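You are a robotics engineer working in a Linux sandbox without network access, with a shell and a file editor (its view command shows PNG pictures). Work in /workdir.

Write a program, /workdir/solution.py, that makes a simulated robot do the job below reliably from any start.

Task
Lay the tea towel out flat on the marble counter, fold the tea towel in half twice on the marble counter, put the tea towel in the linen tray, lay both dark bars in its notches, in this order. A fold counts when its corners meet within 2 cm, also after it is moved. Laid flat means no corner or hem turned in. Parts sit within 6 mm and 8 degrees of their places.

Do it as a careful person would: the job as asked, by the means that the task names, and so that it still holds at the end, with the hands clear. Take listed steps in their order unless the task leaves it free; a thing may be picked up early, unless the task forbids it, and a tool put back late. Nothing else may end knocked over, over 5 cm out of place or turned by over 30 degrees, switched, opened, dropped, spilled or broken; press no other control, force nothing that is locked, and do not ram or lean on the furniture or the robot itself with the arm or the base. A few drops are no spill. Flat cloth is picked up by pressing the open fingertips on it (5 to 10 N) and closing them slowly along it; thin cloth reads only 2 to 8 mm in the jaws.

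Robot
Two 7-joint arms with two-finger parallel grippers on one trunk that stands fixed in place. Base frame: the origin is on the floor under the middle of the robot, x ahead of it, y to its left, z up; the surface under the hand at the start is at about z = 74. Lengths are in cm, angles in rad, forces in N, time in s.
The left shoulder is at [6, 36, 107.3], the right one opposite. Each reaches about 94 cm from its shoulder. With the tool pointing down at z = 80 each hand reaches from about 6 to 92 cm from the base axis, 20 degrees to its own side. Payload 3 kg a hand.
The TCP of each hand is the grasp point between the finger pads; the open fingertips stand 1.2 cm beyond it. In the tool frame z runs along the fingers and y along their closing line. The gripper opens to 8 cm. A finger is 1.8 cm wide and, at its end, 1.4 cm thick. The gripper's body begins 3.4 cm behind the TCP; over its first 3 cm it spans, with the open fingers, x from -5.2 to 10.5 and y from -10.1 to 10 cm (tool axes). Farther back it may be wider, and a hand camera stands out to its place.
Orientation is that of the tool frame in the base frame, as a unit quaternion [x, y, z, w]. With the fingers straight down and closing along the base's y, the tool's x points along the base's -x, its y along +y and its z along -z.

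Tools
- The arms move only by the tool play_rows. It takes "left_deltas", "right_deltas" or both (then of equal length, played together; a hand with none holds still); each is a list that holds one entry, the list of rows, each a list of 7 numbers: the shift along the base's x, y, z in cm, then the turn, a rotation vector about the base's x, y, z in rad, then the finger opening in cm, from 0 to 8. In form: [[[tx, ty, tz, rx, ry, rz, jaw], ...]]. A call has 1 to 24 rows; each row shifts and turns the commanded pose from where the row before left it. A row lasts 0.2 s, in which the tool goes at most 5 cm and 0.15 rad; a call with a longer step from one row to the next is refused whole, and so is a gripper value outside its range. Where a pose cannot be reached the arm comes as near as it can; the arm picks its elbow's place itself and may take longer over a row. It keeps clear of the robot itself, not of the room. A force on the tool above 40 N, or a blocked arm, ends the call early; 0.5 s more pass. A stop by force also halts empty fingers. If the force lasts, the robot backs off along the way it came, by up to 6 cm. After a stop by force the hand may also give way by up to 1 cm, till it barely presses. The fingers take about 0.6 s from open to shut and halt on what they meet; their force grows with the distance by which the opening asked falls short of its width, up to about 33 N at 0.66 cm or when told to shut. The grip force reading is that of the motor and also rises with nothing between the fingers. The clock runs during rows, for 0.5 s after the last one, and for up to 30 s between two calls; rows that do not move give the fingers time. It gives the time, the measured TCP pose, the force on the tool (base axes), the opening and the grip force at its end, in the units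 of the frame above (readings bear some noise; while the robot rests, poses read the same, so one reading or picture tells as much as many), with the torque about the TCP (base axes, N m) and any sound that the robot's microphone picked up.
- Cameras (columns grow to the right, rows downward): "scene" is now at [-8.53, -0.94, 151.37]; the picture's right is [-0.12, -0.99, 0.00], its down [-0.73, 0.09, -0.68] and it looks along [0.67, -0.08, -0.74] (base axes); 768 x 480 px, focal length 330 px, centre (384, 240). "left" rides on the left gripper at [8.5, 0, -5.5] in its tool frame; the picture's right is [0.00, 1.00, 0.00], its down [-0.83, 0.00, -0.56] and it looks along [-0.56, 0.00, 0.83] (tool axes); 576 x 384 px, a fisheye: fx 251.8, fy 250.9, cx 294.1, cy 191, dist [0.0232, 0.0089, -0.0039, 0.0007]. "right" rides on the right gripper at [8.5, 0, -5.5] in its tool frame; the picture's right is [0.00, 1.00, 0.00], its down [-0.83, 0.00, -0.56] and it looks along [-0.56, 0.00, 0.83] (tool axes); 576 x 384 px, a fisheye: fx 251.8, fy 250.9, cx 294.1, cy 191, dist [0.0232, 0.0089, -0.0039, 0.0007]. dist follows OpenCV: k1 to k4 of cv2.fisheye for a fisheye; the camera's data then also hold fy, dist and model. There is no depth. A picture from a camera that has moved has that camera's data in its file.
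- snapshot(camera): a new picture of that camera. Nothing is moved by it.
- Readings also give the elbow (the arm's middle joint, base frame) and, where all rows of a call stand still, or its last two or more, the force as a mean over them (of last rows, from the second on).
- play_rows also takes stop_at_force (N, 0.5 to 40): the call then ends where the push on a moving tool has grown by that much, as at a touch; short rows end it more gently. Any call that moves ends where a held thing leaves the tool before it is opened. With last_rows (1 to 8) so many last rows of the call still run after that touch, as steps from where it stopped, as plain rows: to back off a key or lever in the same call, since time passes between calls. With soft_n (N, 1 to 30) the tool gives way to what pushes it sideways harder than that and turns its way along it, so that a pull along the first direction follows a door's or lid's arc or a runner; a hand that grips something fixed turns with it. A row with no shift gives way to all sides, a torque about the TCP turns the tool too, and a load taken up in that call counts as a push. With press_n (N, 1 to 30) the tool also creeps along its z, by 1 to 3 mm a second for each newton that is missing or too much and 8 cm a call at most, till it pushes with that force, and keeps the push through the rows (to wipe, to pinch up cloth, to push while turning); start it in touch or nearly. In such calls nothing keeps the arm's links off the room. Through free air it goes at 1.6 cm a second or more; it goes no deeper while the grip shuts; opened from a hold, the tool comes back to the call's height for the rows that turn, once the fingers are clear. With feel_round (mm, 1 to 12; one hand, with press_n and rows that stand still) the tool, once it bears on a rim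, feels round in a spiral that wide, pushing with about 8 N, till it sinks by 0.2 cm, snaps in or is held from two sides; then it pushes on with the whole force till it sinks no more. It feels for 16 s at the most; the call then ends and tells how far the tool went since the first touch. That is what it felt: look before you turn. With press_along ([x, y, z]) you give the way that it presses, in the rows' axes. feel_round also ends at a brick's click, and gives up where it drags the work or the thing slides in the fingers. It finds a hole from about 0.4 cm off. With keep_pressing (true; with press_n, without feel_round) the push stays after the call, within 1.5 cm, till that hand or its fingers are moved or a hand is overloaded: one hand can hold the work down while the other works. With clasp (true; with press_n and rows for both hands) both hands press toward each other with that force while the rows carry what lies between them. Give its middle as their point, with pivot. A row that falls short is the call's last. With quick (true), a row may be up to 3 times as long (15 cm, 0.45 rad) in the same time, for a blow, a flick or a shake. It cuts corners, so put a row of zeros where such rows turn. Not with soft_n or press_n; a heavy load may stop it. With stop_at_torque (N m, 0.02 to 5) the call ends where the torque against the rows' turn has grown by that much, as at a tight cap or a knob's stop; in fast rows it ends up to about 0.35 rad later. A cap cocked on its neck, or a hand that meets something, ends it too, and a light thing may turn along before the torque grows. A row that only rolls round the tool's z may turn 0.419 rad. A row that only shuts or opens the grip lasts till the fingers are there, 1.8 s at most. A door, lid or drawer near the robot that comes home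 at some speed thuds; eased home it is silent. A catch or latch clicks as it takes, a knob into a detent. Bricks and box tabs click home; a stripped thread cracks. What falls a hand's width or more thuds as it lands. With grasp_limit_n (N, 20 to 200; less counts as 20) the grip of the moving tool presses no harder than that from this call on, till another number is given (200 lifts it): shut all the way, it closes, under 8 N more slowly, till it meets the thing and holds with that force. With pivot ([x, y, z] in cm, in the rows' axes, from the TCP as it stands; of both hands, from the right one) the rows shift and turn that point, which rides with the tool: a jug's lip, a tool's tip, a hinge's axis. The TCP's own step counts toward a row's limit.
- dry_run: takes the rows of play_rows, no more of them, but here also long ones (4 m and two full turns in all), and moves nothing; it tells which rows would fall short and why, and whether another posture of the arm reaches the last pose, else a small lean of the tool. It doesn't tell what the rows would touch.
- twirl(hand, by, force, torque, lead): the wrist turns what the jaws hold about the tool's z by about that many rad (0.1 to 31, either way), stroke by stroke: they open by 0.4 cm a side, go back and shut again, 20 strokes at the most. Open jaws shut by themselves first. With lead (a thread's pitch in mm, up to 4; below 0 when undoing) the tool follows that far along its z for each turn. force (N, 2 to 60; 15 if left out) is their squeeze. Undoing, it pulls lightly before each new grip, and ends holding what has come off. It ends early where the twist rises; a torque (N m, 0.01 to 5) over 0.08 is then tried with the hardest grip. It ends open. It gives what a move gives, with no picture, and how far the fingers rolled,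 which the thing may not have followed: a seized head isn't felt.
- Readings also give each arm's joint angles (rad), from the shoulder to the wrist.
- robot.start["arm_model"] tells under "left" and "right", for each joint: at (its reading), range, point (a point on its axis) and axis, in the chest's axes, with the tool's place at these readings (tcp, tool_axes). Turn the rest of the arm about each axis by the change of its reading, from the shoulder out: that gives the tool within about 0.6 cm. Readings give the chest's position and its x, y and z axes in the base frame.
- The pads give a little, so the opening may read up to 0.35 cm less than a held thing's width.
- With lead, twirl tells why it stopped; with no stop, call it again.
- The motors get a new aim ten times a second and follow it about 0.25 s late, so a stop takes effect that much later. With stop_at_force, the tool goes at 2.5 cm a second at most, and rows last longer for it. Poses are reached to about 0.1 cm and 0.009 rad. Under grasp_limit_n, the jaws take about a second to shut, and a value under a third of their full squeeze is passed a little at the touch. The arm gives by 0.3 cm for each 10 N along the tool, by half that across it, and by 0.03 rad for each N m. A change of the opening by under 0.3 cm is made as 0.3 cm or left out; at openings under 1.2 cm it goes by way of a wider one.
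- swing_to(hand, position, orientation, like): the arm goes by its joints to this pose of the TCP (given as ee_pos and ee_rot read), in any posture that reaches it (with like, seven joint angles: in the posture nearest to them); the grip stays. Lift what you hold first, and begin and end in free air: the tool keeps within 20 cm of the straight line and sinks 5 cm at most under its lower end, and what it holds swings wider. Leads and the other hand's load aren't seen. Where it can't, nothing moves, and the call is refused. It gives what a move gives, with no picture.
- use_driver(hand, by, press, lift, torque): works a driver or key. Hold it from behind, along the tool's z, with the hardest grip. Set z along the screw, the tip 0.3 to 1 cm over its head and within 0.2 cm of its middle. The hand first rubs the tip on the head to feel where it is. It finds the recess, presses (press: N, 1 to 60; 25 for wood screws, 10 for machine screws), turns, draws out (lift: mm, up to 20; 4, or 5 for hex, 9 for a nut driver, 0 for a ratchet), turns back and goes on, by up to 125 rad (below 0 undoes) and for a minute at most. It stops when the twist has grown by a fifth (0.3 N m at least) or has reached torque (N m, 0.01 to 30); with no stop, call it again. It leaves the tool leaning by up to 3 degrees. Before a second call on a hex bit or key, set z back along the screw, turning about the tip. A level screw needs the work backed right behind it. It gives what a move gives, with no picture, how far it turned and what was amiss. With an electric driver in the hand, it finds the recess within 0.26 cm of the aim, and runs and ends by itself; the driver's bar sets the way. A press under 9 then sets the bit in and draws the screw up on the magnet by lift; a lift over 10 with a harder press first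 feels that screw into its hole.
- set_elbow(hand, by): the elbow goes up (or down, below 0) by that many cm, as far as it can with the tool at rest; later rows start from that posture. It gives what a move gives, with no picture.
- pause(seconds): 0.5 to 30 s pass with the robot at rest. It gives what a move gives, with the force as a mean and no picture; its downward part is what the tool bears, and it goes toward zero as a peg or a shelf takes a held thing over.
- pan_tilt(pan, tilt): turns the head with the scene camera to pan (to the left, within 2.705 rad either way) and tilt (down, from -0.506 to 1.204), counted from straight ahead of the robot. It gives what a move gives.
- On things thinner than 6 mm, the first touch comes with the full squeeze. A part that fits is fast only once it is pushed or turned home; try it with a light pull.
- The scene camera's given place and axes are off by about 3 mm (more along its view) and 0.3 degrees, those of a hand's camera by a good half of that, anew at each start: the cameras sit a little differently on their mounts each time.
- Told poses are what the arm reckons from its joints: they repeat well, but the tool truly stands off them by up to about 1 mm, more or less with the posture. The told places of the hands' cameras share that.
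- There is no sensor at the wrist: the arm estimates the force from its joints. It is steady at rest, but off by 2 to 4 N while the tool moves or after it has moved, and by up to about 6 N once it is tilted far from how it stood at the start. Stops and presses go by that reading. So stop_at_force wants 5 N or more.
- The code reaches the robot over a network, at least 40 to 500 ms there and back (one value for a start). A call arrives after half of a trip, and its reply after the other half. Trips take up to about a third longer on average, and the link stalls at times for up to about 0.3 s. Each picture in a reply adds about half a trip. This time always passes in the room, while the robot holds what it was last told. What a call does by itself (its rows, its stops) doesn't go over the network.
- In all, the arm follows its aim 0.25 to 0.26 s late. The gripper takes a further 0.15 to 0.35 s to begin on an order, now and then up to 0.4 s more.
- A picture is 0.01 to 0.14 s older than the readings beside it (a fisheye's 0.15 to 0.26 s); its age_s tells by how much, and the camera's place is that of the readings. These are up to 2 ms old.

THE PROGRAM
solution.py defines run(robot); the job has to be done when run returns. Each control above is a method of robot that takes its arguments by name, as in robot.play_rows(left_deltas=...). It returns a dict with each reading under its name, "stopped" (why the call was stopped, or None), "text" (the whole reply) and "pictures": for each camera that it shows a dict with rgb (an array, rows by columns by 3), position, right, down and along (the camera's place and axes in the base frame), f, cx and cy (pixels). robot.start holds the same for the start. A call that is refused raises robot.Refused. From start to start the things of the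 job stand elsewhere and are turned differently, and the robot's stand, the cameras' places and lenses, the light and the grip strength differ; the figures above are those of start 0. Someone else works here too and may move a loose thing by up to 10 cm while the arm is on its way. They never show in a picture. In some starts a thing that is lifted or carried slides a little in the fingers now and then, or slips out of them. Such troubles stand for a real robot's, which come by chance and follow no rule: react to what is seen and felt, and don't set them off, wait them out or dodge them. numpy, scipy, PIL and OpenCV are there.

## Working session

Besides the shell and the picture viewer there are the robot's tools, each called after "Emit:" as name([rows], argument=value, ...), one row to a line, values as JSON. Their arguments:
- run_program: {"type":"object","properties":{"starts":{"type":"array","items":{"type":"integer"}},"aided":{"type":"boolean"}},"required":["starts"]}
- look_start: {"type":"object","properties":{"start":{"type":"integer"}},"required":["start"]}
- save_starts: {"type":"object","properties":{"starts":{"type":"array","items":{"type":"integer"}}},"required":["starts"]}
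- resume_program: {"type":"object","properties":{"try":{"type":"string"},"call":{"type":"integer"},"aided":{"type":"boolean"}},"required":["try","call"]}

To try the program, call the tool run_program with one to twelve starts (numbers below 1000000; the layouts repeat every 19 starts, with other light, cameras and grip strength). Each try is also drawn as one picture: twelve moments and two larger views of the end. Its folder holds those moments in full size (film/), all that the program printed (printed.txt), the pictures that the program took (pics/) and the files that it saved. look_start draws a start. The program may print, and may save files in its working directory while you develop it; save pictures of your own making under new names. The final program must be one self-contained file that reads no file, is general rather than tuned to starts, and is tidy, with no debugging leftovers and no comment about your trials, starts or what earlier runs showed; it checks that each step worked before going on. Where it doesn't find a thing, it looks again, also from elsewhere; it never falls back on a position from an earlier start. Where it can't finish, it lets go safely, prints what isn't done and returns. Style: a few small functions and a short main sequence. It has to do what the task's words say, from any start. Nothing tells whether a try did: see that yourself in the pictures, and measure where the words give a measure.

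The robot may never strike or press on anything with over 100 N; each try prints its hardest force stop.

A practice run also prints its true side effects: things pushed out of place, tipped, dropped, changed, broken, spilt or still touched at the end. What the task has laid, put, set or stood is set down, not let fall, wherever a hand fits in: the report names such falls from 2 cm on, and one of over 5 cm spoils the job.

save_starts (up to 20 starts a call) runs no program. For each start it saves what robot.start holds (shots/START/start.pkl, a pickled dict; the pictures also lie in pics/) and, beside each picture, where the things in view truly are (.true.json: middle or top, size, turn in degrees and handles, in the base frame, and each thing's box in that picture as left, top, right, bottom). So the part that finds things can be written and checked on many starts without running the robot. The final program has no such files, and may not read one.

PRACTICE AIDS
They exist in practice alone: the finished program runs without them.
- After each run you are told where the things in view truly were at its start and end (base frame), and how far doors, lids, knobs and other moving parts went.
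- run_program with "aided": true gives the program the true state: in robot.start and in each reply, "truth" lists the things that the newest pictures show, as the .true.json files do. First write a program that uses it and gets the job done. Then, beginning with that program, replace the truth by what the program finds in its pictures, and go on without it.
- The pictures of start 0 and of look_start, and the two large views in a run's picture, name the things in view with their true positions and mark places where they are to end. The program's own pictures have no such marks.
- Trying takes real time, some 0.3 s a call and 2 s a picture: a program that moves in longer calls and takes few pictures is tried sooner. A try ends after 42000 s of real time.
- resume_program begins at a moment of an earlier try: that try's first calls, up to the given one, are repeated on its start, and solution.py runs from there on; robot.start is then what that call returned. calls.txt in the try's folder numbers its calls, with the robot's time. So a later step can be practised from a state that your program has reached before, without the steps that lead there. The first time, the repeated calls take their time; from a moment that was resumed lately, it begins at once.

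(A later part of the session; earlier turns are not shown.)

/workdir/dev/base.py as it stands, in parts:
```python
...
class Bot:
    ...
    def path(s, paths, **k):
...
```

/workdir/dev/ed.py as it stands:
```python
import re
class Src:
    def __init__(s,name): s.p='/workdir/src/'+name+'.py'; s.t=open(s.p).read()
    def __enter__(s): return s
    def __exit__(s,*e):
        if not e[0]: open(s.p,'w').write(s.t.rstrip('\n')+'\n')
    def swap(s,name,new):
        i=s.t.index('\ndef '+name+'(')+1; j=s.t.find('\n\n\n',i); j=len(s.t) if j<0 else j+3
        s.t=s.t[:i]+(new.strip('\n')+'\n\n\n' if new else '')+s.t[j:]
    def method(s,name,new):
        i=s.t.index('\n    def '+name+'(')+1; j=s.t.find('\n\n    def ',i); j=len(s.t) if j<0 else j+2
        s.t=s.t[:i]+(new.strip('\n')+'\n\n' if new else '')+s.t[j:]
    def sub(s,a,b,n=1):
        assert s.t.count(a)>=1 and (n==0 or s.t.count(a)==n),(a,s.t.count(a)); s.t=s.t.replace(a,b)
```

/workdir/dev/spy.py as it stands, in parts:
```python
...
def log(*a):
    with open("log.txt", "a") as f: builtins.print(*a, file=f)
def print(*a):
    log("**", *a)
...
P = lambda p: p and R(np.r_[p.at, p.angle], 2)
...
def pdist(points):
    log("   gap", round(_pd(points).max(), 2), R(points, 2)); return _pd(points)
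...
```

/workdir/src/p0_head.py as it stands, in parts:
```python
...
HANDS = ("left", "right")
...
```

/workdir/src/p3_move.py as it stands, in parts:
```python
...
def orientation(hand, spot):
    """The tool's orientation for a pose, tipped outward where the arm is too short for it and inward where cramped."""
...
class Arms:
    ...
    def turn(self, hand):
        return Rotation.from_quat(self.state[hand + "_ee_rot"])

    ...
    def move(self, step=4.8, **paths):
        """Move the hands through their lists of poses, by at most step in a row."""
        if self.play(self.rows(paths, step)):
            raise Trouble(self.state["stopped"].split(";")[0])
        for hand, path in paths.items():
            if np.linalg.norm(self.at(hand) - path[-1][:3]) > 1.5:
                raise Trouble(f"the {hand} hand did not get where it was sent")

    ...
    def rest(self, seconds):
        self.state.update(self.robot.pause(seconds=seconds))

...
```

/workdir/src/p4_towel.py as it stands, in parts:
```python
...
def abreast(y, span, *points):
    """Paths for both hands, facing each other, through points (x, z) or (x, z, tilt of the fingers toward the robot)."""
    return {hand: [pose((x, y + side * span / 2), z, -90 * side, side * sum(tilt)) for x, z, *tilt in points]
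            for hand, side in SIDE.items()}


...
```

View /workdir/v/a.png

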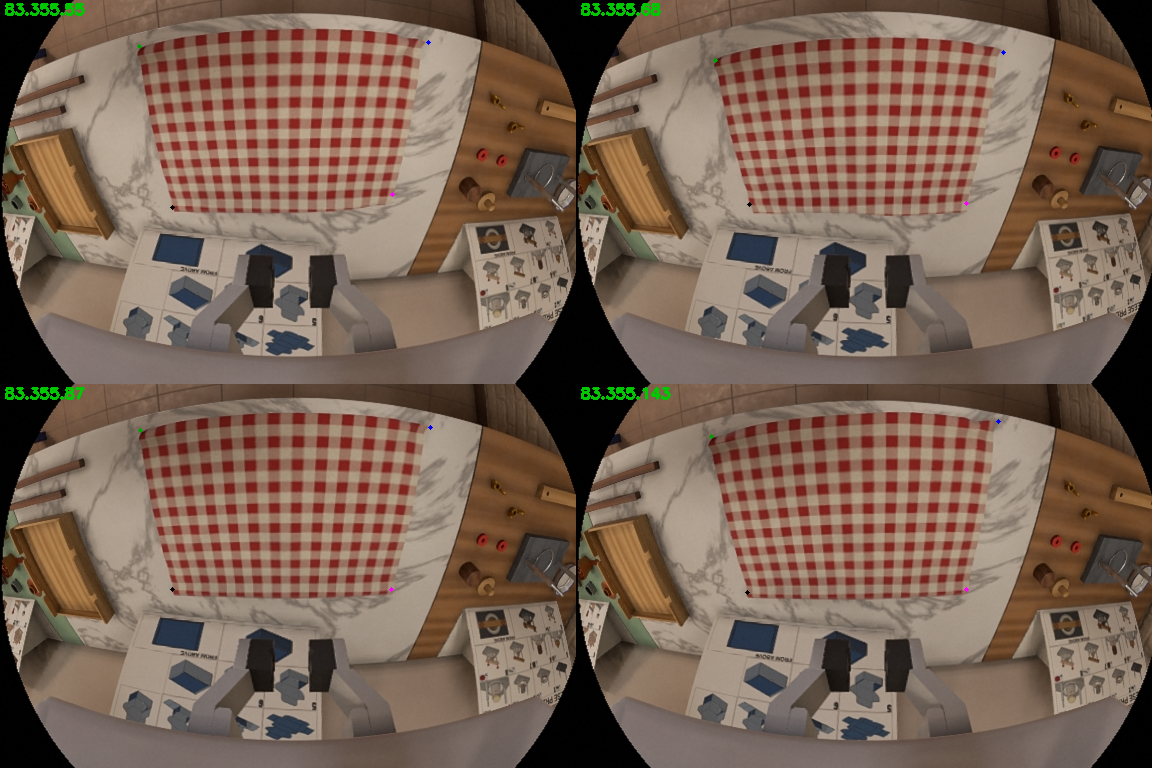

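```bash
cd /workdir; head -5 runs/083_start355/calls.txt | cut -c1-200; python - <<'E'
import glob,re
for d in sorted(glob.glob('runs/08[123]_start*')):
    L=[l for l in open(d+'/log.txt')]
    C={}
    for l in open(d+'/calls.txt'):
        m=re.match(r'\s*(\d+)\D+?([\d.]+) ?s',l)
        if m: C[int(m[1])]=l.strip()
    sv=[l for l in L if l.startswith('   survey')][0].split()[1]
    for i,l in enumerate(L):
        if 'lay_flat>rest' in l:
            n=int(l.split()[0]); U=next((x.split()[2] for x in L[i:i+30] if x.startswith('   fit_sheet')),None)
            print(d[5:],sv,n,U,C.get(n,'')[:60],'|',C.get(n+1,'')[:90]); break
E
```

```text
1 0.1 s snapshot
2 1.3 s play_rows
3 2.4 s pause
4 2.5 s snapshot
5 2.6 s snapshot
081_start304 [45.5,42.0,82.6,8.0] 48 1.03 48 102.2 s pause | 49 105.8 s play_rows
081_start306 [40.5,46.2,79.8,12.2] 48 0.72 48 110.5 s pause | 49 114.5 s play_rows
081_start307 [40.2,42.5,79.2,8.5] 49 1.51 49 109.6 s pause | 50 113.3 s play_rows
081_start309 [45.2,42.0,85.8,8.0] 86 1.23 86 192.7 s pause | 87 196.5 s play_rows
081_start310 [40.2,36.8,78.7,8.0] 48 4.77 48 111.8 s pause | 49 115.5 s play_rows
081_start312 [40.2,47.2,76.4,13.2] 48 0.56 48 106.0 s pause | 49 109.6 s play_rows
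081_start314 [45.0,52.0,84.1,18.0] 48 3.32 48 112.9 s pause | 49 117.0 s play_rows
081_start315 [40.2,37.2,85.2,8.0] 48 0.70 48 108.7 s pause | 49 112.5 s play_rows
081_start317 [50.2,52.2,91.6,18.2] 49 0.66 49 115.5 s pause | 50 121.7 s play_rows
081_start319 [50.5,57.0,89.3,21.0] 53 0.75 53 115.6 s pause | 54 121.1 s play_rows
081_start320 [45.5,46.8,81.0,12.8] 48 0.79 48 115.2 s pause | 49 119.2 s play_rows
081_start322 [45.8,46.8,89.2,12.8] 48 0.67 48 103.2 s pause | 49 107.0 s play_rows
082_start323 [45.2,41.5,83.3,8.0] 48 1.32 48 114.2 s pause | 49 118.3 s play_rows
082_start324 [35.5,52.8,71.2,18.8] 48 1.69 48 103.9 s pause | 49 107.5 s play_rows
082_start325 [40.2,47.0,79.1,13.0] 78 1.61 78 177.9 s pause | 79 181.7 s play_rows
082_start326 [40.2,40.8,79.1,8.0] 48 0.81 48 104.8 s pause | 49 108.5 s play_rows
082_start328 [45.5,42.0,86.3,8.0] 48 0.63 48 113.2 s pause | 49 117.9 s play_rows
082_start330 [30.5,37.0,71.8,8.0] 88 1.06 88 225.8 s pause | 89 229.7 s play_rows
082_start332 [35.2,51.5,65.3,17.5] 53 0.58 53 110.4 s pause | 54 114.0 s play_rows
082_start334 [40.2,37.0,85.2,8.0] 48 0.83 48 97.6 s pause | 49 102.1 s play_rows
082_start336 [50.5,51.5,91.5,17.5] 49 0.76 49 105.2 s pause | 50 110.7 s play_rows
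082_start338 [50.5,58.0,89.4,21.0] 133 1.28 133 349.9 s pause | 134 355.7 s play_rows
082_start339 [45.5,46.8,81.0,12.8] 48 0.85 48 113.2 s pause | 49 117.0 s play_rows
082_start341 [45.5,46.8,89.0,12.8] 48 0.67 48 102.1 s pause | 49 106.2 s play_rows
083_start342 [45.2,42.2,83.4,8.2] 48 0.70 48 105.1 s pause | 49 108.9 s play_rows
083_start343 [35.2,51.5,71.0,17.5] 48 0.81 48 109.8 s pause | 49 113.6 s play_rows
083_start344 [40.2,46.8,79.5,12.8] 78 1.01 78 182.6 s pause | 79 186.2 s play_rows
083_start345 [40.2,42.5,79.6,8.5] 78 0.67 78 198.1 s pause | 79 202.0 s play_rows
083_start346 [40.5,46.2,79.8,12.2] 48 0.85 48 114.6 s pause | 49 118.4 s play_rows
083_start347 [45.5,41.2,86.8,8.0] 48 0.79 48 95.2 s pause | 49 99.0 s play_rows
083_start348 [40.2,36.5,78.8,8.0] 54 0.77 54 134.1 s pause | 55 137.9 s play_rows
083_start351 [35.0,51.5,65.5,17.5] 88 0.35 88 206.0 s pause | 89 209.6 s play_rows
083_start354 [40.2,51.8,78.5,17.8] 53 0.68 53 117.8 s pause | 54 121.5 s play_rows
083_start355 [50.5,52.5,91.5,18.5] 49 3.66 49 105.3 s pause | 50 110.1 s play_rows
083_start357 [50.2,57.8,89.8,21.0] 49 0.76 49 126.0 s pause | 50 131.6 s play_rows
083_start359 [40.5,47.5,75.6,13.5] 53 0.52 53 142.8 s pause | 54 146.9 s play_rows
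```

```bash
cd /workdir; cat dev/S.py; cat > dev/t_rows.py <<'E'
import sys; sys.path.insert(0,'dev')
from S import *
import S
class A(Arms):
    def __init__(s): s.jaw={h:0 for h in HANDS}; s.state={}
    def put(s,paths):
        for h,p in paths.items():
            s.state[h+'_ee_pos']=p[-1][:3]; s.state[h+'_ee_rot']=orientation(h,p[-1]).as_quat()
a=A()
for F,x,lane in ((40.2,81.5,12.5),(45.4,87.4,12.8),(45.0,86.6,18),(50.5,92.5,18.5),(50.5,92,21),(50.5,88,21),(50.5,88,18.5),(50.5,88,14)):
    a.put(abreast(lane,41.2,(x,110.5,-10)))
    rows=a.rows(abreast(lane,41.2,(x-8,105.5,-10),(x-33.5,79.8),(min(x-33.5,F+5.5),79.8)),3.5)
    r=np.array(rows['right'])
    print(F,x,lane,len(r),'tip',np.degrees(np.arccos(-a.turn('right').apply([0,0,1])[2])).round(),np.degrees(np.arccos(-a.turn('left').apply([0,0,1])[2])).round(),np.linalg.norm(r[:,3:6],axis=1).round(2)[:8],r[:5,0].round(1))
E
python dev/t_rows.py
```

```text
# the sources as a module
import glob as _g
exec(''.join(open(f).read() for f in sorted(_g.glob('/workdir/src/p*.py'))))
40.2 81.5 12.5 15 tip 16.0 10.0 [0.13 0.03 0.05 0.02 0.02 0.02 0.02 0.02] [-2.7 -2.7 -2.7 -2.3 -2.3]
45.4 87.4 12.8 16 tip 31.0 18.0 [0.11 0.11 0.11 0.05 0.02 0.02 0.02 0.02] [-2.  -2.  -2.  -2.  -2.3]
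45.0 86.6 18 16 tip 35.0 15.0 [0.11 0.11 0.11 0.1  0.03 0.02 0.02 0.02] [-2.  -2.  -2.  -2.  -2.3]
50.5 92.5 18.5 22 tip 69.0 32.0 [0.12 0.14 0.09 0.08 0.06 0.06 0.06 0.05] [-0.8 -0.8 -0.8 -0.8 -0.8]
50.5 92 21 25 tip 69.0 31.0 [0.   0.09 0.12 0.08 0.06 0.05 0.06 0.03] [-0.6 -0.6 -0.6 -0.6 -0.6]
50.5 88 21 17 tip 45.0 19.0 [0.12 0.1  0.1  0.07 0.09 0.12 0.04 0.02] [-1.6 -1.6 -1.6 -1.6 -1.6]
50.5 88 18.5 16 tip 40.0 19.0 [0.14 0.11 0.11 0.11 0.09 0.02 0.02 0.02] [-2.  -2.  -2.  -2.  -2.3]
50.5 88 14 16 tip 34.0 19.0 [0.12 0.11 0.11 0.09 0.02 0.02 0.02 0.02] [-2.  -2.  -2.  -2.  -2.3]
```

```bash
cd /workdir; cp -r src old/src_083; python - <<'E'
import sys; sys.path.insert(0,'dev')
from ed import Src
with Src('p4_towel') as s:
    s.sub('''    x = np.clip(site.back + 2.5, site.front + 37.5, site.front + 42)
    arms.move(step=3, **abreast(site.lane, span, (x, 113, -10), (x, 110.5, -10)))
    arms.rest(1.5)
    arms.move(step=3.5, **abreast(site.lane, span, (x - 8, 105.5, -10), (x - 33.5, 79.8),''','''    x = min(np.clip(site.back + 2.5, site.front + 37.5, site.front + 42), FARTHEST)
    tilt = np.interp(x, (FARTHEST - 6, FARTHEST), (-10, -25))
    arms.move(step=3, **abreast(site.lane, span, (x, 113, tilt), (x, 110.5, tilt)))
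    arms.rest(1.5)
    arms.move(step=3.5, **abreast(site.lane, span, (x - 8, 105.5, tilt), (x - 33.5, 79.8),''')
with Src('p0_head') as s:
    s.sub('''NEAREST = 38.0                  # the hands rise freely only this far from the trunk''','''NEAREST, FARTHEST = 38.0, 88.0  # the hands move freely only between these values of x''')
E
cat > dev/t_rows.py <<'E'
import sys; sys.path.insert(0,'dev')
from S import *
class A(Arms):
    def __init__(s): s.jaw={h:0 for h in HANDS}; s.state={}
    def put(s,paths):
        for h,p in paths.items():
            s.state[h+'_ee_pos']=p[-1][:3]; s.state[h+'_ee_rot']=orientation(h,p[-1]).as_quat()
a=A()
for F,x,lane in ((40.2,81.5,12.5),(40.2,81.5,18),(45.4,83.4,21),(45.4,87.4,12.8),(45.0,86.6,18),(45,84,13),(50.5,88,21),(50.5,88,18.5)):
    tilt = np.interp(x, (FARTHEST - 6, FARTHEST), (-10, -25))
    a.put(abreast(lane,41.2,(x,110.5,tilt)))
    rows=a.rows(abreast(lane,41.2,(x-8,105.5,tilt),(x-33.5,79.8),(min(x-33.5,F+5.5),79.8)),3.5)
    r=np.array(rows['right'])
    print(F,x,lane,len(r),'tip',np.degrees(np.arccos(-a.turn('right').apply([0,0,1])[2])).round(),np.degrees(np.arccos(-a.turn('left').apply([0,0,1])[2])).round(),np.linalg.norm(r[:,3:6],axis=1).round(2)[:8],r[:5,0].round(1))
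E
python dev/t_rows.py; python dev/swq.py 82 83 | sed 's/     swing/\n     swing/g' | grep -v '^$' | cut -c1-130
```

```text
40.2 81.5 12.5 15 tip 16.0 10.0 [0.13 0.03 0.05 0.02 0.02 0.02 0.02 0.02] [-2.7 -2.7 -2.7 -2.3 -2.3]
40.2 81.5 18 15 tip 21.0 10.0 [0.14 0.11 0.06 0.02 0.02 0.02 0.02 0.02] [-2.7 -2.7 -2.7 -2.3 -2.3]
45.4 83.4 21 16 tip 30.0 14.0 [0.11 0.1  0.1  0.01 0.02 0.02 0.02 0.02] [-2.  -2.  -2.  -2.  -2.3]
45.4 87.4 12.8 16 tip 32.0 23.0 [0.11 0.11 0.02 0.1  0.04 0.04 0.04 0.04] [-2.  -2.  -2.  -2.  -2.3]
45.0 86.6 18 16 tip 36.0 21.0 [0.11 0.11 0.11 0.07 0.03 0.03 0.03 0.03] [-2.  -2.  -2.  -2.  -2.3]
45 84 13 15 tip 22.0 15.0 [0.13 0.09 0.08 0.02 0.02 0.02 0.02 0.02] [-2.7 -2.7 -2.7 -2.3 -2.3]
50.5 88 21 17 tip 46.0 25.0 [0.12 0.1  0.1  0.09 0.03 0.04 0.04 0.04] [-1.6 -1.6 -1.6 -1.6 -1.6]
50.5 88 18.5 16 tip 41.0 25.0 [0.14 0.11 0.11 0.06 0.04 0.04 0.04 0.04] [-2.  -2.  -2.  -2.  -2.3]
082_start323
   [219] U 0.84 skew 1.65 aim L +0.24 R -0.60  L [0.2 0. ] R [-0.3 -0.2]
     swing  split +0.3,-1.0 mid -0.3,-0.2 low -0.4,-0.1 z [0.1 0.7 1.7 2.3]  1.0/2.2        fit 0.063
     swing  split +0.6,-1.0 mid -0.3,-0.8 low -0.4,-0.1 z [0.1 0.8 0.9 1.8]  1.3/1.8        fit 0.061 GAP 1.77
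   [254] ** Opening the towel again: its corners do not meet
   [851] ** Starting over with the towel: the towel is not laid flat
   [1235] ** Starting over with the towel: the towel is not laid flat
   [1241] ** Not done: the towel is not folded and in the tray, and no bar is laid
082_start324
   [277] U 1.04 skew 2.06 aim L +0.05 R -0.33  L [0.2 0.2] R [-0.3  0. ]
     swing  split -0.3,-0.7 mid -0.2,+0.8 low -0.1,+0.2 z [0.1 0.2 1.5 2.2]  1.2/2.3        fit 0.054
     swing  split +0.0,-0.8 mid -0.1,-0.1 low -0.1,+0.2 z [0.1 0.2 0.9 1.5]  0.8/1.4        fit 0.052 GAP 0.76
     tray   split -0.8,+0.1 mid +0.3,-0.2 low +0.2,+0.2 z [0.9 1.1 1.8 2.4]  0.8/1.6
   [352] ** The towel lies folded in the tray, under both bars.
082_start325
   [424] ** Starting over with the towel: the towel is not laid flat
   [774] ** Starting over with the towel: the towel is not laid flat
   [1117] ** Starting over with the towel: the towel is not laid flat
   [1122] ** Not done: the towel is not folded and in the tray, and no bar is laid
082_start326
   [176] U 0.97 skew 1.75 aim L -0.36 R -0.29  L [0.  0.4] R [ 0.1 -0.2]
     swing  split +0.0,-0.3 mid -0.3,+0.7 low +0.2,-0.1 z [0.1 0.2 0.2 1.6]  1.0/1.8        fit 0.055
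     swing  split -0.2,-0.4 mid -0.3,+0.3 low +0.2,+0.0 z [0.1 0.2 0.2 1.7]  0.6/1.7        fit 0.052 GAP 0.94
     tray   split -0.7,+0.2 mid +0.6,-0.0 low -0.1,+0.1 z [0.9 1.1 1.2 2.5]  1.0/1.9
   [252] ** The towel lies folded in the tray, under both bars.
082_start328
   [183] U 0.61 skew 1.76 aim L +0.52 R -0.26  L [0.4 0.1] R [-0.1 -0.1]
     swing  split +0.4,-1.1 mid +0.0,-0.6 low +0.1,+0.1 z [0.1 0.3 0.4 0.8]  1.2/1.3        fit 0.055
     swing  split +0.4,-1.2 mid +0.2,-0.1 low +0.1,+0.2 z [0.1 0.3 0.8 1.1]  1.3/1.3        fit 0.059 GAP 0.73
     tray   split -1.1,-0.2 mid +0.2,-0.7 low +0.1,-0.1 z [0.9 1.2 1.8 2. ]  1.1/1.4
   [262] ** The towel lies folded in the tray, under both bars.
082_start330
   [304] U 1.06 skew 1.58 aim L -0.70 R +0.10  L [-1.6  1.9] R [0.3 0.2]
     swing  split +1.4,+1.6 mid +0.2,+1.7 low +0.2,+0.3 z [0.3 1.  0.8 2. ]  2.9/2.9        fit 0.051
     swing  split +0.1,+1.9 mid +0.0,+0.9 low +0.1,+0.3 z [0.2 0.9 1.5 1.7]  2.0/2.1        fit 0.052
     swing  split +0.2,+1.6 mid -0.1,+1.7 low +0.2,+0.3 z [0.3 1.  1.4 1.6]  2.6/2.6        fit 0.047 GAP 1.13
     tray   split +1.1,+0.0 mid +1.5,-0.2 low +0.4,-0.3 z [0.9 2.  2.1 2.4]  2.2/2.2
   [406] ** The towel lies folded in the tray, under both bars.
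082_start332
   [223] ** Starting over with the towel: the towel is not laid flat
   [371] U 1.21 skew 1.16 aim L -1.58 R -2.32  L [-2.6 -0.2] R [-3.1 -0.5]
     swing  split +2.8,-0.6 mid -0.8,+0.8 low -3.3,-0.1 z [0.1 0.9 0.7 0.4]  3.9/4.0        fit 0.053
     swing  split +2.9,-0.5 mid -0.3,+0.0 low -3.2,+0.0 z [0.1 0.7 1.  0.2]  3.3/3.4        fit 0.056 GAP 3.24
   [402] ** Opening the towel again: its corners do not meet
   [562] ** Starting over with the towel: the towel is not laid flat
   [566] ** Not done: the towel is not folded and in the tray, and no bar is laid
082_start334
   [162] U 0.65 skew 1.66 aim L -0.03 R -0.06  L [0.2 0.7] R [-0.1  0.2]
     swing  split +0.0,+0.0 mid -0.8,+1.0 low +0.1,+0.4 z [0.1 0.2 0.9 1.3]  1.4/1.8        fit 0.048
     swing  split +0.0,+0.1 mid -0.5,+0.1 low +0.1,+0.4 z [0.1 0.2 0.5 1. ]  0.6/1.1        fit 0.046 GAP 1.01
     tray   split -0.2,+0.0 mid +0.6,+0.2 low +0.2,+0.1 z [0.9 1.1 1.5 2. ]  0.8/1.3
   [239] ** The towel lies folded in the tray, under both bars.
082_start336
   [172] U 0.77 skew 1.66 aim L -0.04 R +0.09  L [-0.1  0.4] R [0.1 0. ]
     swing  split -0.1,-0.7 mid -0.6,+0.3 low +0.1,+0.1 z [0.1 0.2 0.2 1.7]  0.9/1.8        fit 0.051 GAP 1.17
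     tray   split -0.8,-0.3 mid +0.5,+0.5 low +0.0,+0.4 z [0.9 1.1 1.1 2.4]  1.2/1.8
   [239] ** The towel lies folded in the tray, under both bars.
082_start338
   [537] U 1.23 skew 1.78 aim L -0.11 R -0.33  L [-0.4  1.2] R [0.4 0.1]
     swing  split +0.6,+0.6 mid -0.1,+1.4 low +0.2,+0.2 z [0.1 0.8 0.8 2.6]  1.8/2.7        fit 0.068
     swing  split +0.3,+1.8 mid -0.4,+0.4 low +0.1,+0.2 z [0.1 0.9 0.3 1.7]  1.8/2.3        fit 0.049
     swing  split +0.2,+2.0 mid -0.4,+1.3 low +0.2,+0.2 z [0.1 0.9 0.3 1.4]  2.4/2.5        fit 0.044 GAP 1.14
     tray   split +1.0,+0.2 mid +1.4,-0.0 low +0.0,+0.1 z [0.9 1.5 1.2 2.1]  1.9/1.9
   [646] ** The towel lies folded in the tray, under both bars.
082_start339
   [183] U 0.89 skew 1.92 aim L +0.30 R -0.35  L [ 0.4 -0.2] R [ 0.  -0.8]
     swing  split +0.6,-1.5 mid -0.1,+0.2 low +0.0,-0.4 z [0.4 1.1 1.2 1.4]  1.6/1.6        fit 0.048
     swing  split +0.8,-1.5 mid +0.1,-0.3 low +0.0,-0.4 z [0.3 1.1 1.  1.4]  1.7/1.7        fit 0.046
     swing  split +1.0,-2.1 mid -0.2,+0.6 low +0.0,-0.3 z [0.4 1.1 1.1 1.4]  2.3/2.3        fit 0.046 GAP 1.94
   [229] ** Opening the towel again: its corners do not meet
   [485] U 0.80 skew 1.71 aim L +0.17 R -0.02  L [0.2 0.4] R [0.6 0. ]
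     swing  split +0.2,-0.3 mid -0.5,+0.5 low +0.6,+0.1 z [0.3 0.6 1.1 1.2]  1.1/1.4        fit 0.048 GAP 1.0
     tray   split -0.3,-0.2 mid +0.8,+0.0 low +0.2,-0.2 z [1.2 1.5 2.1 2.2]  1.0/1.3
   [556] ** The towel lies folded in the tray, under both bars.
082_start341
   [173] U 1.05 skew 1.82 aim L +0.02 R -0.56  L [ 0.1 -0.2] R [-0.1 -0.8]
     swing  split +0.3,-1.1 mid -0.8,+0.7 low -0.2,-0.3 z [0.1 0.3 1.2 1.6]  1.6/2.2        fit 0.051
     swing  split +0.9,-1.6 mid -0.4,+0.2 low -0.1,-0.2 z [0.1 0.2 1.3 1.8]  1.8/2.2        fit 0.061 GAP 1.83
   [204] ** Opening the towel again: its corners do not meet
   [596] U 1.00 skew 1.86 aim L -0.19 R -0.08  L [0.3 0.6] R [0.8 0.7]
     swing  split +0.2,+0.6 mid -0.8,+0.9 low +0.5,+0.5 z [0.5 0.7 1.2 1.5]  1.6/1.6        fit 0.045 GAP 1.49
     tray   split +0.4,+0.2 mid +1.1,+0.3 low +0.2,-0.2 z [1.1 1.5 1.8 2.2]  1.4/1.5
   [667] ** The towel lies folded in the tray, under both bars.
083_start342
   [170] U 0.73 skew 1.66 aim L -0.15 R -0.36  L [-0.2  0.2] R [-0.3 -0.1]
     swing  split +0.9,-1.1 mid +0.6,-1.8 low +0.0,+0.0 z [0.1 0.3 0.1 1.2]  2.5/2.5        fit 0.051
     swing  split +1.1,-1.5 mid +0.5,-0.4 low -0.2,+0.1 z [0.1 0.2 0.2 1.6]  1.9/2.3        fit 0.057 GAP 1.73
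     tray   split -1.7,-1.0 mid -0.1,-1.1 low -0.1,-0.1 z [0.9 1.  1.1 2.2]  2.0/2.3
   [246] ** The towel lies folded in the tray, under both bars.
083_start343
   [195] U 1.14 skew 1.36 aim L -0.35 R -0.54  L [-0.1  0. ] R [-0.3 -0.4]
     swing  split +0.0,-0.8 mid -0.2,-0.3 low -0.1,-0.2 z [0.1 0.5 0.6 1.7]  0.8/1.6        fit 0.058 GAP 0.55
     tray   split -0.7,+0.1 mid -0.1,-0.2 low -0.1,+0.2 z [0.9 1.4 1.5 2.4]  0.7/1.6
   [266] ** The towel lies folded in the tray, under both bars.
083_start344
   [247] U 1.02 skew 1.50 aim L +0.18 R +0.01  L [0.  0.6] R [0.  0.5]
     swing  split +0.1,+0.3 mid -0.5,-0.2 low +0.1,+0.6 z [0.1 0.2 1.  1.2]  0.8/1.4        fit 0.041 GAP 1.49
     tray   split +0.1,+0.1 mid +0.3,+0.0 low +0.1,+0.1 z [1.  1.1 2.  2.1]  0.4/1.1
   [312] ** The towel lies folded in the tray, under both bars.
083_start345
   [268] U 0.66 skew 1.95 aim L -0.04 R -0.26  L [0.1 1. ] R [0.1 0.2]
     swing  split +0.3,+0.5 mid +0.1,-0.4 low +0.2,+0.5 z [0.1 0.5 0.6 1.6]  0.9/1.8        fit 0.038
     swing  split +0.1,+1.5 mid +0.3,+0.4 low +0.1,+0.5 z [0.1 0.7 0.4 0.9]  1.5/1.6        fit 0.037
     swing  split +0.2,+1.6 mid +0.1,+1.4 low +0.1,+0.5 z [0.1 0.9 0.5 0.8]  2.4/2.5        fit 0.040 GAP 1.22
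     tray   split +1.0,+0.0 mid +1.5,-1.0 low +0.2,+0.2 z [0.9 1.8 1.3 1.8]  2.3/2.3
   [365] ** The towel lies folded in the tray, under both bars.
083_start346
   [200] U 0.82 skew 1.28 aim L +0.11 R +0.09  L [ 0.1 -0.2] R [ 0.1 -0.2]
     swing  split +0.9,-1.3 mid +0.0,-0.6 low +0.1,-0.1 z [0.1 0.3 0.3 0.8]  1.6/1.7        fit 0.050 GAP 1.32
     tray   split -1.5,-0.5 mid -0.1,-0.4 low -0.3,+0.0 z [0.9 1.2 1.4 1.8]  1.6/1.6
   [269] ** The towel lies folded in the tray, under both bars.
083_start347
   [158] U 0.74 skew 1.70 aim L +0.35 R -0.19  L [0.4 0.1] R [-0.3  0. ]
     swing  split -0.2,-0.6 mid -0.2,-0.5 low -0.1,+0.2 z [0.1 0.2 0.6 0.9]  0.9/1.1        fit 0.051 GAP 0.71
     tray   split -0.7,+0.2 mid -0.1,-0.2 low +0.0,+0.1 z [0.9 1.1 1.8 2. ]  0.7/1.2
   [223] ** The towel lies folded in the tray, under both bars.
083_start348
   [272] U 0.59 skew 1.12 aim L +0.25 R -0.46  L [0.3 0.1] R [ 0.5 -0.7]
     swing  split +0.2,-0.9 mid -0.1,-0.4 low +0.4,-0.4 z [0.1 0.6 0.5 1.5]  1.0/1.5        fit 0.054 GAP 1.09
     tray   split -0.8,+0.1 mid -0.1,-0.4 low -0.5,-0.2 z [0.9 1.3 1.4 2.2]  0.8/1.5
   [344] ** The towel lies folded in the tray, under both bars.
083_start351
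   [268] U 0.41 skew 1.99 aim L -0.22 R -1.71  L [-0.1  0.9] R [0.  0.5]
     swing  split +0.1,+0.9 mid +0.4,+0.1 low +0.0,+0.5 z [0.1 0.3 1.5 2.1]  0.9/2.1        fit 0.056 GAP 0.94
     tray   split +0.4,+0.0 mid -0.1,-0.1 low +0.6,-0.2 z [0.9 1.1 2.1 2.2]  0.6/1.4
   [341] ** The towel lies folded in the tray, under both bars.
083_start354
   [180] U 0.86 skew 1.55 aim L -0.12 R -0.54  L [0.2 0.4] R [-0.5 -0.1]
     swing  split +0.5,-1.6 mid +0.2,-0.0 low -0.2,+0.1 z [0.1 0.2 0.4 2. ]  1.7/2.3        fit 0.057
     swing  split +0.9,-1.5 mid +0.2,-0.8 low -0.2,+0.1 z [0.1 0.2 0.1 1.5]  1.8/2.2        fit 0.065 GAP 1.76
     tray   split -1.7,-0.5 mid -0.6,-0.9 low +0.2,+0.4 z [0.9 1.  1.1 2.4]  2.1/2.2
   [266] ** The towel lies folded in the tray, under both bars.
083_start355
   [558] ** Starting over with the towel: the towel is not laid flat
   [563] ** Not done: the towel is not folded and in the tray, and no bar is laid
083_start357
   [219] U 0.70 skew 1.38 aim L -0.31 R -0.37  L [0.2 0.3] R [-0.1 -0.1]
     swing  split +1.1,-1.3 mid -0.5,-0.7 low +0.0,+0.1 z [0.1 0.3 0.8 0.6]  1.7/1.7        fit 0.047
     swing  split +1.2,-1.3 mid -0.6,+0.2 low +0.0,+0.0 z [0.1 0.3 0.8 0.7]  1.8/1.8        fit 0.053 GAP 1.18
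     tray   split -1.5,-0.8 mid +0.8,+0.1 low -0.2,+0.0 z [0.9 1.  1.8 1.7]  1.7/1.9
   [312] ** The towel lies folded in the tray, under both bars.
083_start359
   [219] U 0.74 skew 1.84 aim L +0.34 R -0.30  L [ 0.3 -0.1] R [-0.2 -0.1]
     swing  split +0.3,-1.0 mid -0.1,-0.8 low +0.0,+0.0 z [0.1 0.3 0.4 0.8]  1.3/1.3        fit 0.044 GAP 1.31
     tray   split -1.0,-0.1 mid -0.3,-0.3 low -0.1,+0.1 z [0.9 1.1 1.6 1.9]  1.0/1.1
   [302] ** The towel lies folded in the tray, under both bars.
```

```bash
cd /workdir; cat > dev/swe.py <<'E'
import sys,glob,re,numpy as np
from scipy.spatial.distance import pdist
# estimates against truth, swing by swing
f=lambda v:'%+.1f,%+.1f'%tuple(v[:2])
for run in sys.argv[1:]:
  for d in sorted(glob.glob(f'runs/{int(run):03d}_start*')):
    L=open(d+'/log.txt').read().split('\n'); k=0
    for i,l in enumerate(L):
        w=l.split()
        if l.startswith('   peek strip'): k=0; P0=np.array(eval(w[2])); o0=np.array(eval(w[4])); lower=None
        if l.startswith('   peek swing'): P=np.array(eval(w[2])); o=np.array(eval(w[4])); k+=1; H=np.array(eval(w[3]))
        if l.startswith('   peek tray'): T=np.array(eval(w[2])); print(' '*100,'tray %.1f/%.1f'%(pdist(T[:,:2]).max(),pdist(T).max()))
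        if l.startswith('   fit_top'): mf=w[1]
        if l.startswith('   with_mate'):
            M=np.array(eval(w[1]))
            if k==0: lower=M; continue
            c=P[:2,:2].mean(0); miss=lower.mean(0)-(0,.1)-M.mean(0)
            print(d[5:8],d[-3:],k,'lowerr',f(lower.mean(0)-c),'low0err',f(lower[0]-P[:2,:2].min(0)),'toperr',f(M[0]-P[3,:2]),'mateerr',f(M[1]-P[2,:2]),'outerr',f(o-P[:,:2].min(0)),'| top',f(P[3,:2]-c),'nl',f(P[2,:2]-c),'miss %.1f GAP %.2f true %.1f/%.1f'%(np.linalg.norm(miss),pdist(np.vstack([lower,M,o+.1])).max(),pdist(P[:,:2]).max(),pdist(P).max()),mf)
E
python dev/swe.py 81 82 83
```

```text
Traceback (most recent call last):
  File "/workdir/dev/swe.py", line 10, in <module>
    if l.startswith('   peek strip'): k=0; P0=np.array(eval(w[2])); o0=np.array(eval(w[4])); lower=None
                                                                                     ~^^^
IndexError: list index out of range
```

```bash
cd /workdir; python dev/swe.py 82 83
```

```text
082 323 1 lowerr -0.4,+0.1 low0err -0.5,+0.1 toperr +0.6,+0.7 mateerr -1.7,+1.7 outerr -0.2,-0.1 | top -0.4,+0.3 nl -0.1,-0.7 miss 1.2 GAP 2.14 true 1.0/2.2 0.063
082 323 2 lowerr -0.7,+0.4 low0err -0.8,+0.5 toperr +0.5,+0.4 mateerr -1.4,+1.4 outerr +0.0,-0.1 | top -0.6,-0.3 nl +0.0,-1.2 miss 0.2 GAP 1.77 true 1.3/1.8 0.061
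082 324 1 lowerr +0.0,-0.2 low0err -0.2,-0.2 toperr +0.4,+0.0 mateerr -0.7,+0.7 outerr +0.3,-0.6 | top -0.0,+1.1 nl -0.4,+0.4 miss 1.5 GAP 1.99 true 1.2/2.3 0.054
082 324 2 lowerr -0.1,-0.1 low0err -0.3,+0.0 toperr +0.1,-0.4 mateerr +0.1,+0.4 outerr +0.0,-0.3 | top -0.1,+0.3 nl -0.1,-0.5 miss 0.1 GAP 0.76 true 0.8/1.4 0.052
                                                                                                     tray 0.8/1.6
082 326 1 lowerr +0.0,+0.1 low0err -0.4,+0.2 toperr +0.1,+0.2 mateerr -0.2,+0.5 outerr -0.2,-0.0 | top -0.3,+0.8 nl -0.3,+0.6 miss 1.1 GAP 1.36 true 1.0/1.8 0.055
082 326 2 lowerr -0.2,+0.3 low0err -0.6,+0.3 toperr +0.2,+0.3 mateerr -0.0,+0.7 outerr -0.0,-0.1 | top -0.2,+0.5 nl -0.4,+0.1 miss 0.5 GAP 0.94 true 0.6/1.7 0.052
                                                                                                     tray 1.0/1.9
082 328 1 lowerr +0.1,+0.2 low0err -0.1,+0.2 toperr +0.0,-0.1 mateerr -0.6,+1.0 outerr +0.2,+0.1 | top -0.2,-0.0 nl +0.2,-1.1 miss 0.4 GAP 1.14 true 1.2/1.3 0.055
082 328 2 lowerr +0.1,+0.2 low0err -0.1,+0.3 toperr +0.0,-0.1 mateerr -0.5,+1.1 outerr -0.1,+0.3 | top +0.0,+0.5 nl +0.4,-0.7 miss 0.3 GAP 0.73 true 1.3/1.3 0.059
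                                                                                                     tray 1.1/1.4
082 330 1 lowerr +0.0,+0.2 low0err +0.4,+0.4 toperr -0.0,+0.0 mateerr -1.2,-1.6 outerr +0.4,-0.2 | top -0.5,+0.9 nl +0.9,+2.5 miss 0.9 GAP 1.33 true 2.9/2.9 0.051
082 330 2 lowerr -0.0,+0.2 low0err +0.3,+0.4 toperr +0.1,-0.2 mateerr -0.0,-2.2 outerr -0.1,-0.2 | top -0.0,-0.1 nl +0.1,+1.8 miss 0.5 GAP 0.63 true 2.0/2.1 0.052
082 330 3 lowerr -0.1,+0.2 low0err +0.3,+0.4 toperr +0.0,-0.2 mateerr +0.1,-1.8 outerr +0.2,-0.4 | top -0.2,+0.8 nl +0.0,+2.4 miss 0.5 GAP 1.13 true 2.6/2.6 0.047
                                                                                                     tray 2.2/2.2
082 332 1 lowerr -0.0,+0.2 low0err +0.1,+0.3 toperr +1.2,+0.2 mateerr -0.6,+0.8 outerr +0.1,+0.1 | top -2.1,+1.0 nl +0.7,+0.4 miss 1.2 GAP 3.40 true 3.9/4.0 0.053
082 332 2 lowerr -0.1,+0.5 low0err +0.0,+0.5 toperr +0.9,-0.0 mateerr -0.5,+0.5 outerr -0.2,+0.1 | top -1.7,+0.3 nl +1.2,-0.2 miss 0.1 GAP 3.24 true 3.3/3.4 0.056
082 334 1 lowerr -0.3,+0.1 low0err -0.7,+0.3 toperr -0.1,+0.0 mateerr +0.3,+0.0 outerr -0.0,-0.1 | top -0.8,+1.0 nl -0.8,+1.0 miss 1.1 GAP 1.27 true 1.4/1.8 0.048
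082 334 2 lowerr -0.3,+0.2 low0err -0.7,+0.4 toperr -0.3,+0.0 mateerr +0.7,-0.1 outerr -0.4,+0.0 | top -0.5,+0.1 nl -0.5,+0.2 miss 0.0 GAP 1.00 true 0.6/1.1 0.046
                                                                                                     tray 0.8/1.3
082 336 1 lowerr -0.4,+0.2 low0err -0.2,+0.3 toperr +0.2,+0.1 mateerr -0.5,+0.8 outerr +0.2,-0.1 | top -0.6,+0.7 nl -0.7,-0.0 miss 0.7 GAP 1.17 true 0.9/1.8 0.051
                                                                                                     tray 1.2/1.8
082 338 1 lowerr -0.2,+0.2 low0err +0.2,+0.3 toperr +0.7,+1.3 mateerr -1.6,+0.7 outerr +0.3,-0.1 | top -0.4,+1.1 nl +0.2,+1.7 miss 2.3 GAP 2.87 true 1.8/2.7 0.068
082 338 2 lowerr -0.5,+0.6 low0err -0.2,+0.7 toperr +0.1,+0.1 mateerr -0.5,-1.7 outerr +0.3,-0.3 | top -0.5,-0.5 nl -0.2,+1.3 miss 0.9 GAP 1.48 true 1.8/2.3 0.049
082 338 3 lowerr -0.6,+0.6 low0err -0.2,+0.7 toperr +0.0,+0.1 mateerr -0.4,-1.9 outerr +0.4,-0.1 | top -0.5,+0.3 nl -0.3,+2.3 miss 0.1 GAP 1.14 true 2.4/2.5 0.044
                                                                                                     tray 1.9/1.9
082 339 1 lowerr -0.3,-0.1 low0err -0.3,+0.1 toperr +0.1,-0.2 mateerr -1.2,+1.3 outerr +0.1,-0.2 | top -0.4,+1.0 nl +0.2,-0.5 miss 1.0 GAP 1.57 true 1.6/1.6 0.048
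082 339 2 lowerr -0.6,+0.3 low0err -0.6,+0.5 toperr +0.0,-0.4 mateerr -1.1,+1.1 outerr -0.1,-0.2 | top -0.3,+0.5 nl +0.5,-1.0 miss 0.2 GAP 1.53 true 1.7/1.7 0.046
082 339 3 lowerr -0.6,+0.4 low0err -0.6,+0.5 toperr +0.2,-0.3 mateerr -1.2,+1.8 outerr +0.2,-0.2 | top -0.7,+1.6 nl +0.3,-0.5 miss 1.1 GAP 1.95 true 2.3/2.3 0.046
082 339 1 lowerr -0.1,-0.1 low0err +0.0,-0.1 toperr +0.1,-0.3 mateerr +0.1,+0.0 outerr +0.3,-0.7 | top -0.6,+0.6 nl -0.4,+0.3 miss 0.6 GAP 1.00 true 1.1/1.4 0.048
                                                                                                     tray 1.0/1.3
082 341 1 lowerr -0.8,+0.3 low0err -0.3,+0.4 toperr +0.2,-0.0 mateerr -1.0,+1.1 outerr +0.3,-0.2 | top -0.9,+1.2 nl -0.6,+0.2 miss 1.1 GAP 1.82 true 1.6/2.2 0.051
082 341 2 lowerr -0.9,+0.6 low0err -0.5,+0.8 toperr +0.5,+0.3 mateerr -1.4,+1.9 outerr +0.3,+0.2 | top -0.9,+1.0 nl +0.0,-0.6 miss 0.8 GAP 1.82 true 1.8/2.2 0.061
082 341 1 lowerr -0.3,+0.4 low0err +0.3,+0.7 toperr +0.2,+0.5 mateerr +0.0,-0.1 outerr +0.3,-0.2 | top -0.8,+0.7 nl -0.6,+1.2 miss 0.9 GAP 1.49 true 1.6/1.6 0.045
                                                                                                     tray 1.4/1.5
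083 342 1 lowerr +0.0,-0.1 low0err -0.5,-0.1 toperr -0.1,-0.5 mateerr -1.1,+0.6 outerr -0.1,-0.1 | top +0.1,-1.2 nl +1.0,-2.3 miss 1.5 GAP 2.39 true 2.5/2.5 0.051
083 342 2 lowerr -0.1,+0.0 low0err -0.5,+0.0 toperr +0.3,-0.1 mateerr -1.5,+1.4 outerr -0.4,-0.2 | top +0.0,+0.4 nl +1.1,-1.1 miss 0.4 GAP 1.73 true 1.9/2.3 0.057
                                                                                                     tray 2.0/2.3
083 343 1 lowerr +0.0,+0.4 low0err +0.2,+0.5 toperr -0.1,+0.0 mateerr +0.1,+0.8 outerr -0.0,+0.5 | top -0.2,+0.1 nl -0.2,-0.7 miss 0.2 GAP 0.55 true 0.8/1.6 0.058
                                                                                                     tray 0.7/1.6
083 344 1 lowerr -0.2,-0.1 low0err +0.2,+0.2 toperr -0.6,-0.3 mateerr +0.8,-0.7 outerr -0.2,-0.3 | top -0.6,-0.3 nl -0.5,+0.0 miss 0.6 GAP 1.50 true 0.8/1.4 0.041
                                                                                                     tray 0.4/1.1
083 345 1 lowerr +0.3,+0.2 low0err -0.1,+0.5 toperr -0.3,-0.0 mateerr +0.3,-0.5 outerr -0.5,-0.1 | top +0.0,-0.6 nl +0.3,-0.1 miss 0.9 GAP 1.50 true 0.9/1.8 0.038
083 345 2 lowerr +0.2,+0.2 low0err -0.2,+0.5 toperr -0.5,-0.5 mateerr +0.5,-2.0 outerr -0.4,-0.2 | top +0.2,-0.3 nl +0.4,+1.2 miss 1.0 GAP 1.58 true 1.5/1.6 0.037
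083 345 3 lowerr +0.2,+0.2 low0err -0.2,+0.5 toperr -0.5,-0.6 mateerr +0.5,-2.2 outerr -0.4,-0.3 | top +0.0,+0.6 nl +0.2,+2.2 miss 0.2 GAP 1.22 true 2.4/2.5 0.040
                                                                                                     tray 2.3/2.3
083 346 1 lowerr +0.0,+0.2 low0err +0.1,+0.2 toperr +0.1,-0.4 mateerr -0.2,+0.9 outerr +0.5,+0.0 | top -0.5,+0.0 nl +0.4,-1.2 miss 0.5 GAP 1.32 true 1.6/1.7 0.050
                                                                                                     tray 1.6/1.6
083 347 1 lowerr -0.1,-0.0 low0err -0.1,+0.1 toperr -0.1,-0.4 mateerr +0.1,+0.2 outerr +0.2,-0.1 | top -0.1,-0.2 nl -0.3,-0.8 miss 0.5 GAP 0.71 true 0.9/1.1 0.051
                                                                                                     tray 0.7/1.2
083 348 1 lowerr -0.2,+0.3 low0err -0.0,+0.5 toperr +0.2,+0.2 mateerr -0.5,+1.1 outerr +0.1,+0.1 | top -0.2,+0.1 nl +0.0,-0.8 miss 0.2 GAP 1.09 true 1.0/1.5 0.054
                                                                                                     tray 0.8/1.5
083 351 1 lowerr +0.1,-0.2 low0err -0.1,+0.1 toperr -0.4,-0.1 mateerr -0.1,-1.0 outerr -0.5,-0.4 | top +0.3,-0.4 nl +0.4,+0.5 miss 0.2 GAP 0.94 true 0.9/2.1 0.056
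                                                                                                     tray 0.6/1.4
083 354 1 lowerr -0.1,+0.2 low0err -0.2,+0.2 toperr -0.1,+0.1 mateerr -0.9,+1.7 outerr -0.0,+0.0 | top +0.0,+0.8 nl +0.5,-0.8 miss 0.7 GAP 1.54 true 1.7/2.3 0.057
083 354 2 lowerr -0.2,+0.3 low0err -0.4,+0.4 toperr -0.0,-0.1 mateerr -0.9,+1.4 outerr +0.1,+0.1 | top -0.2,-0.1 nl +0.7,-1.6 miss 0.4 GAP 1.76 true 1.8/2.2 0.065
                                                                                                     tray 2.1/2.2
083 357 1 lowerr -1.0,+0.4 low0err -0.6,+0.5 toperr -0.1,-0.8 mateerr -1.2,+0.5 outerr +0.1,-0.2 | top -1.0,-0.0 nl +0.1,-1.3 miss 1.1 GAP 1.99 true 1.7/1.7 0.047
083 357 2 lowerr -1.1,+0.5 low0err -0.8,+0.5 toperr -0.1,-0.9 mateerr -1.0,+0.4 outerr +0.1,-0.4 | top -1.2,+0.9 nl +0.0,-0.4 miss 0.3 GAP 1.18 true 1.8/1.8 0.053
                                                                                                     tray 1.7/1.9
083 359 1 lowerr +0.0,-0.1 low0err +0.0,-0.1 toperr -0.2,-0.5 mateerr +0.3,+0.5 outerr +0.0,-0.2 | top -0.2,-0.3 nl +0.1,-1.3 miss 0.6 GAP 1.31 true 1.3/1.3 0.044
                                                                                                     tray 1.0/1.1
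```

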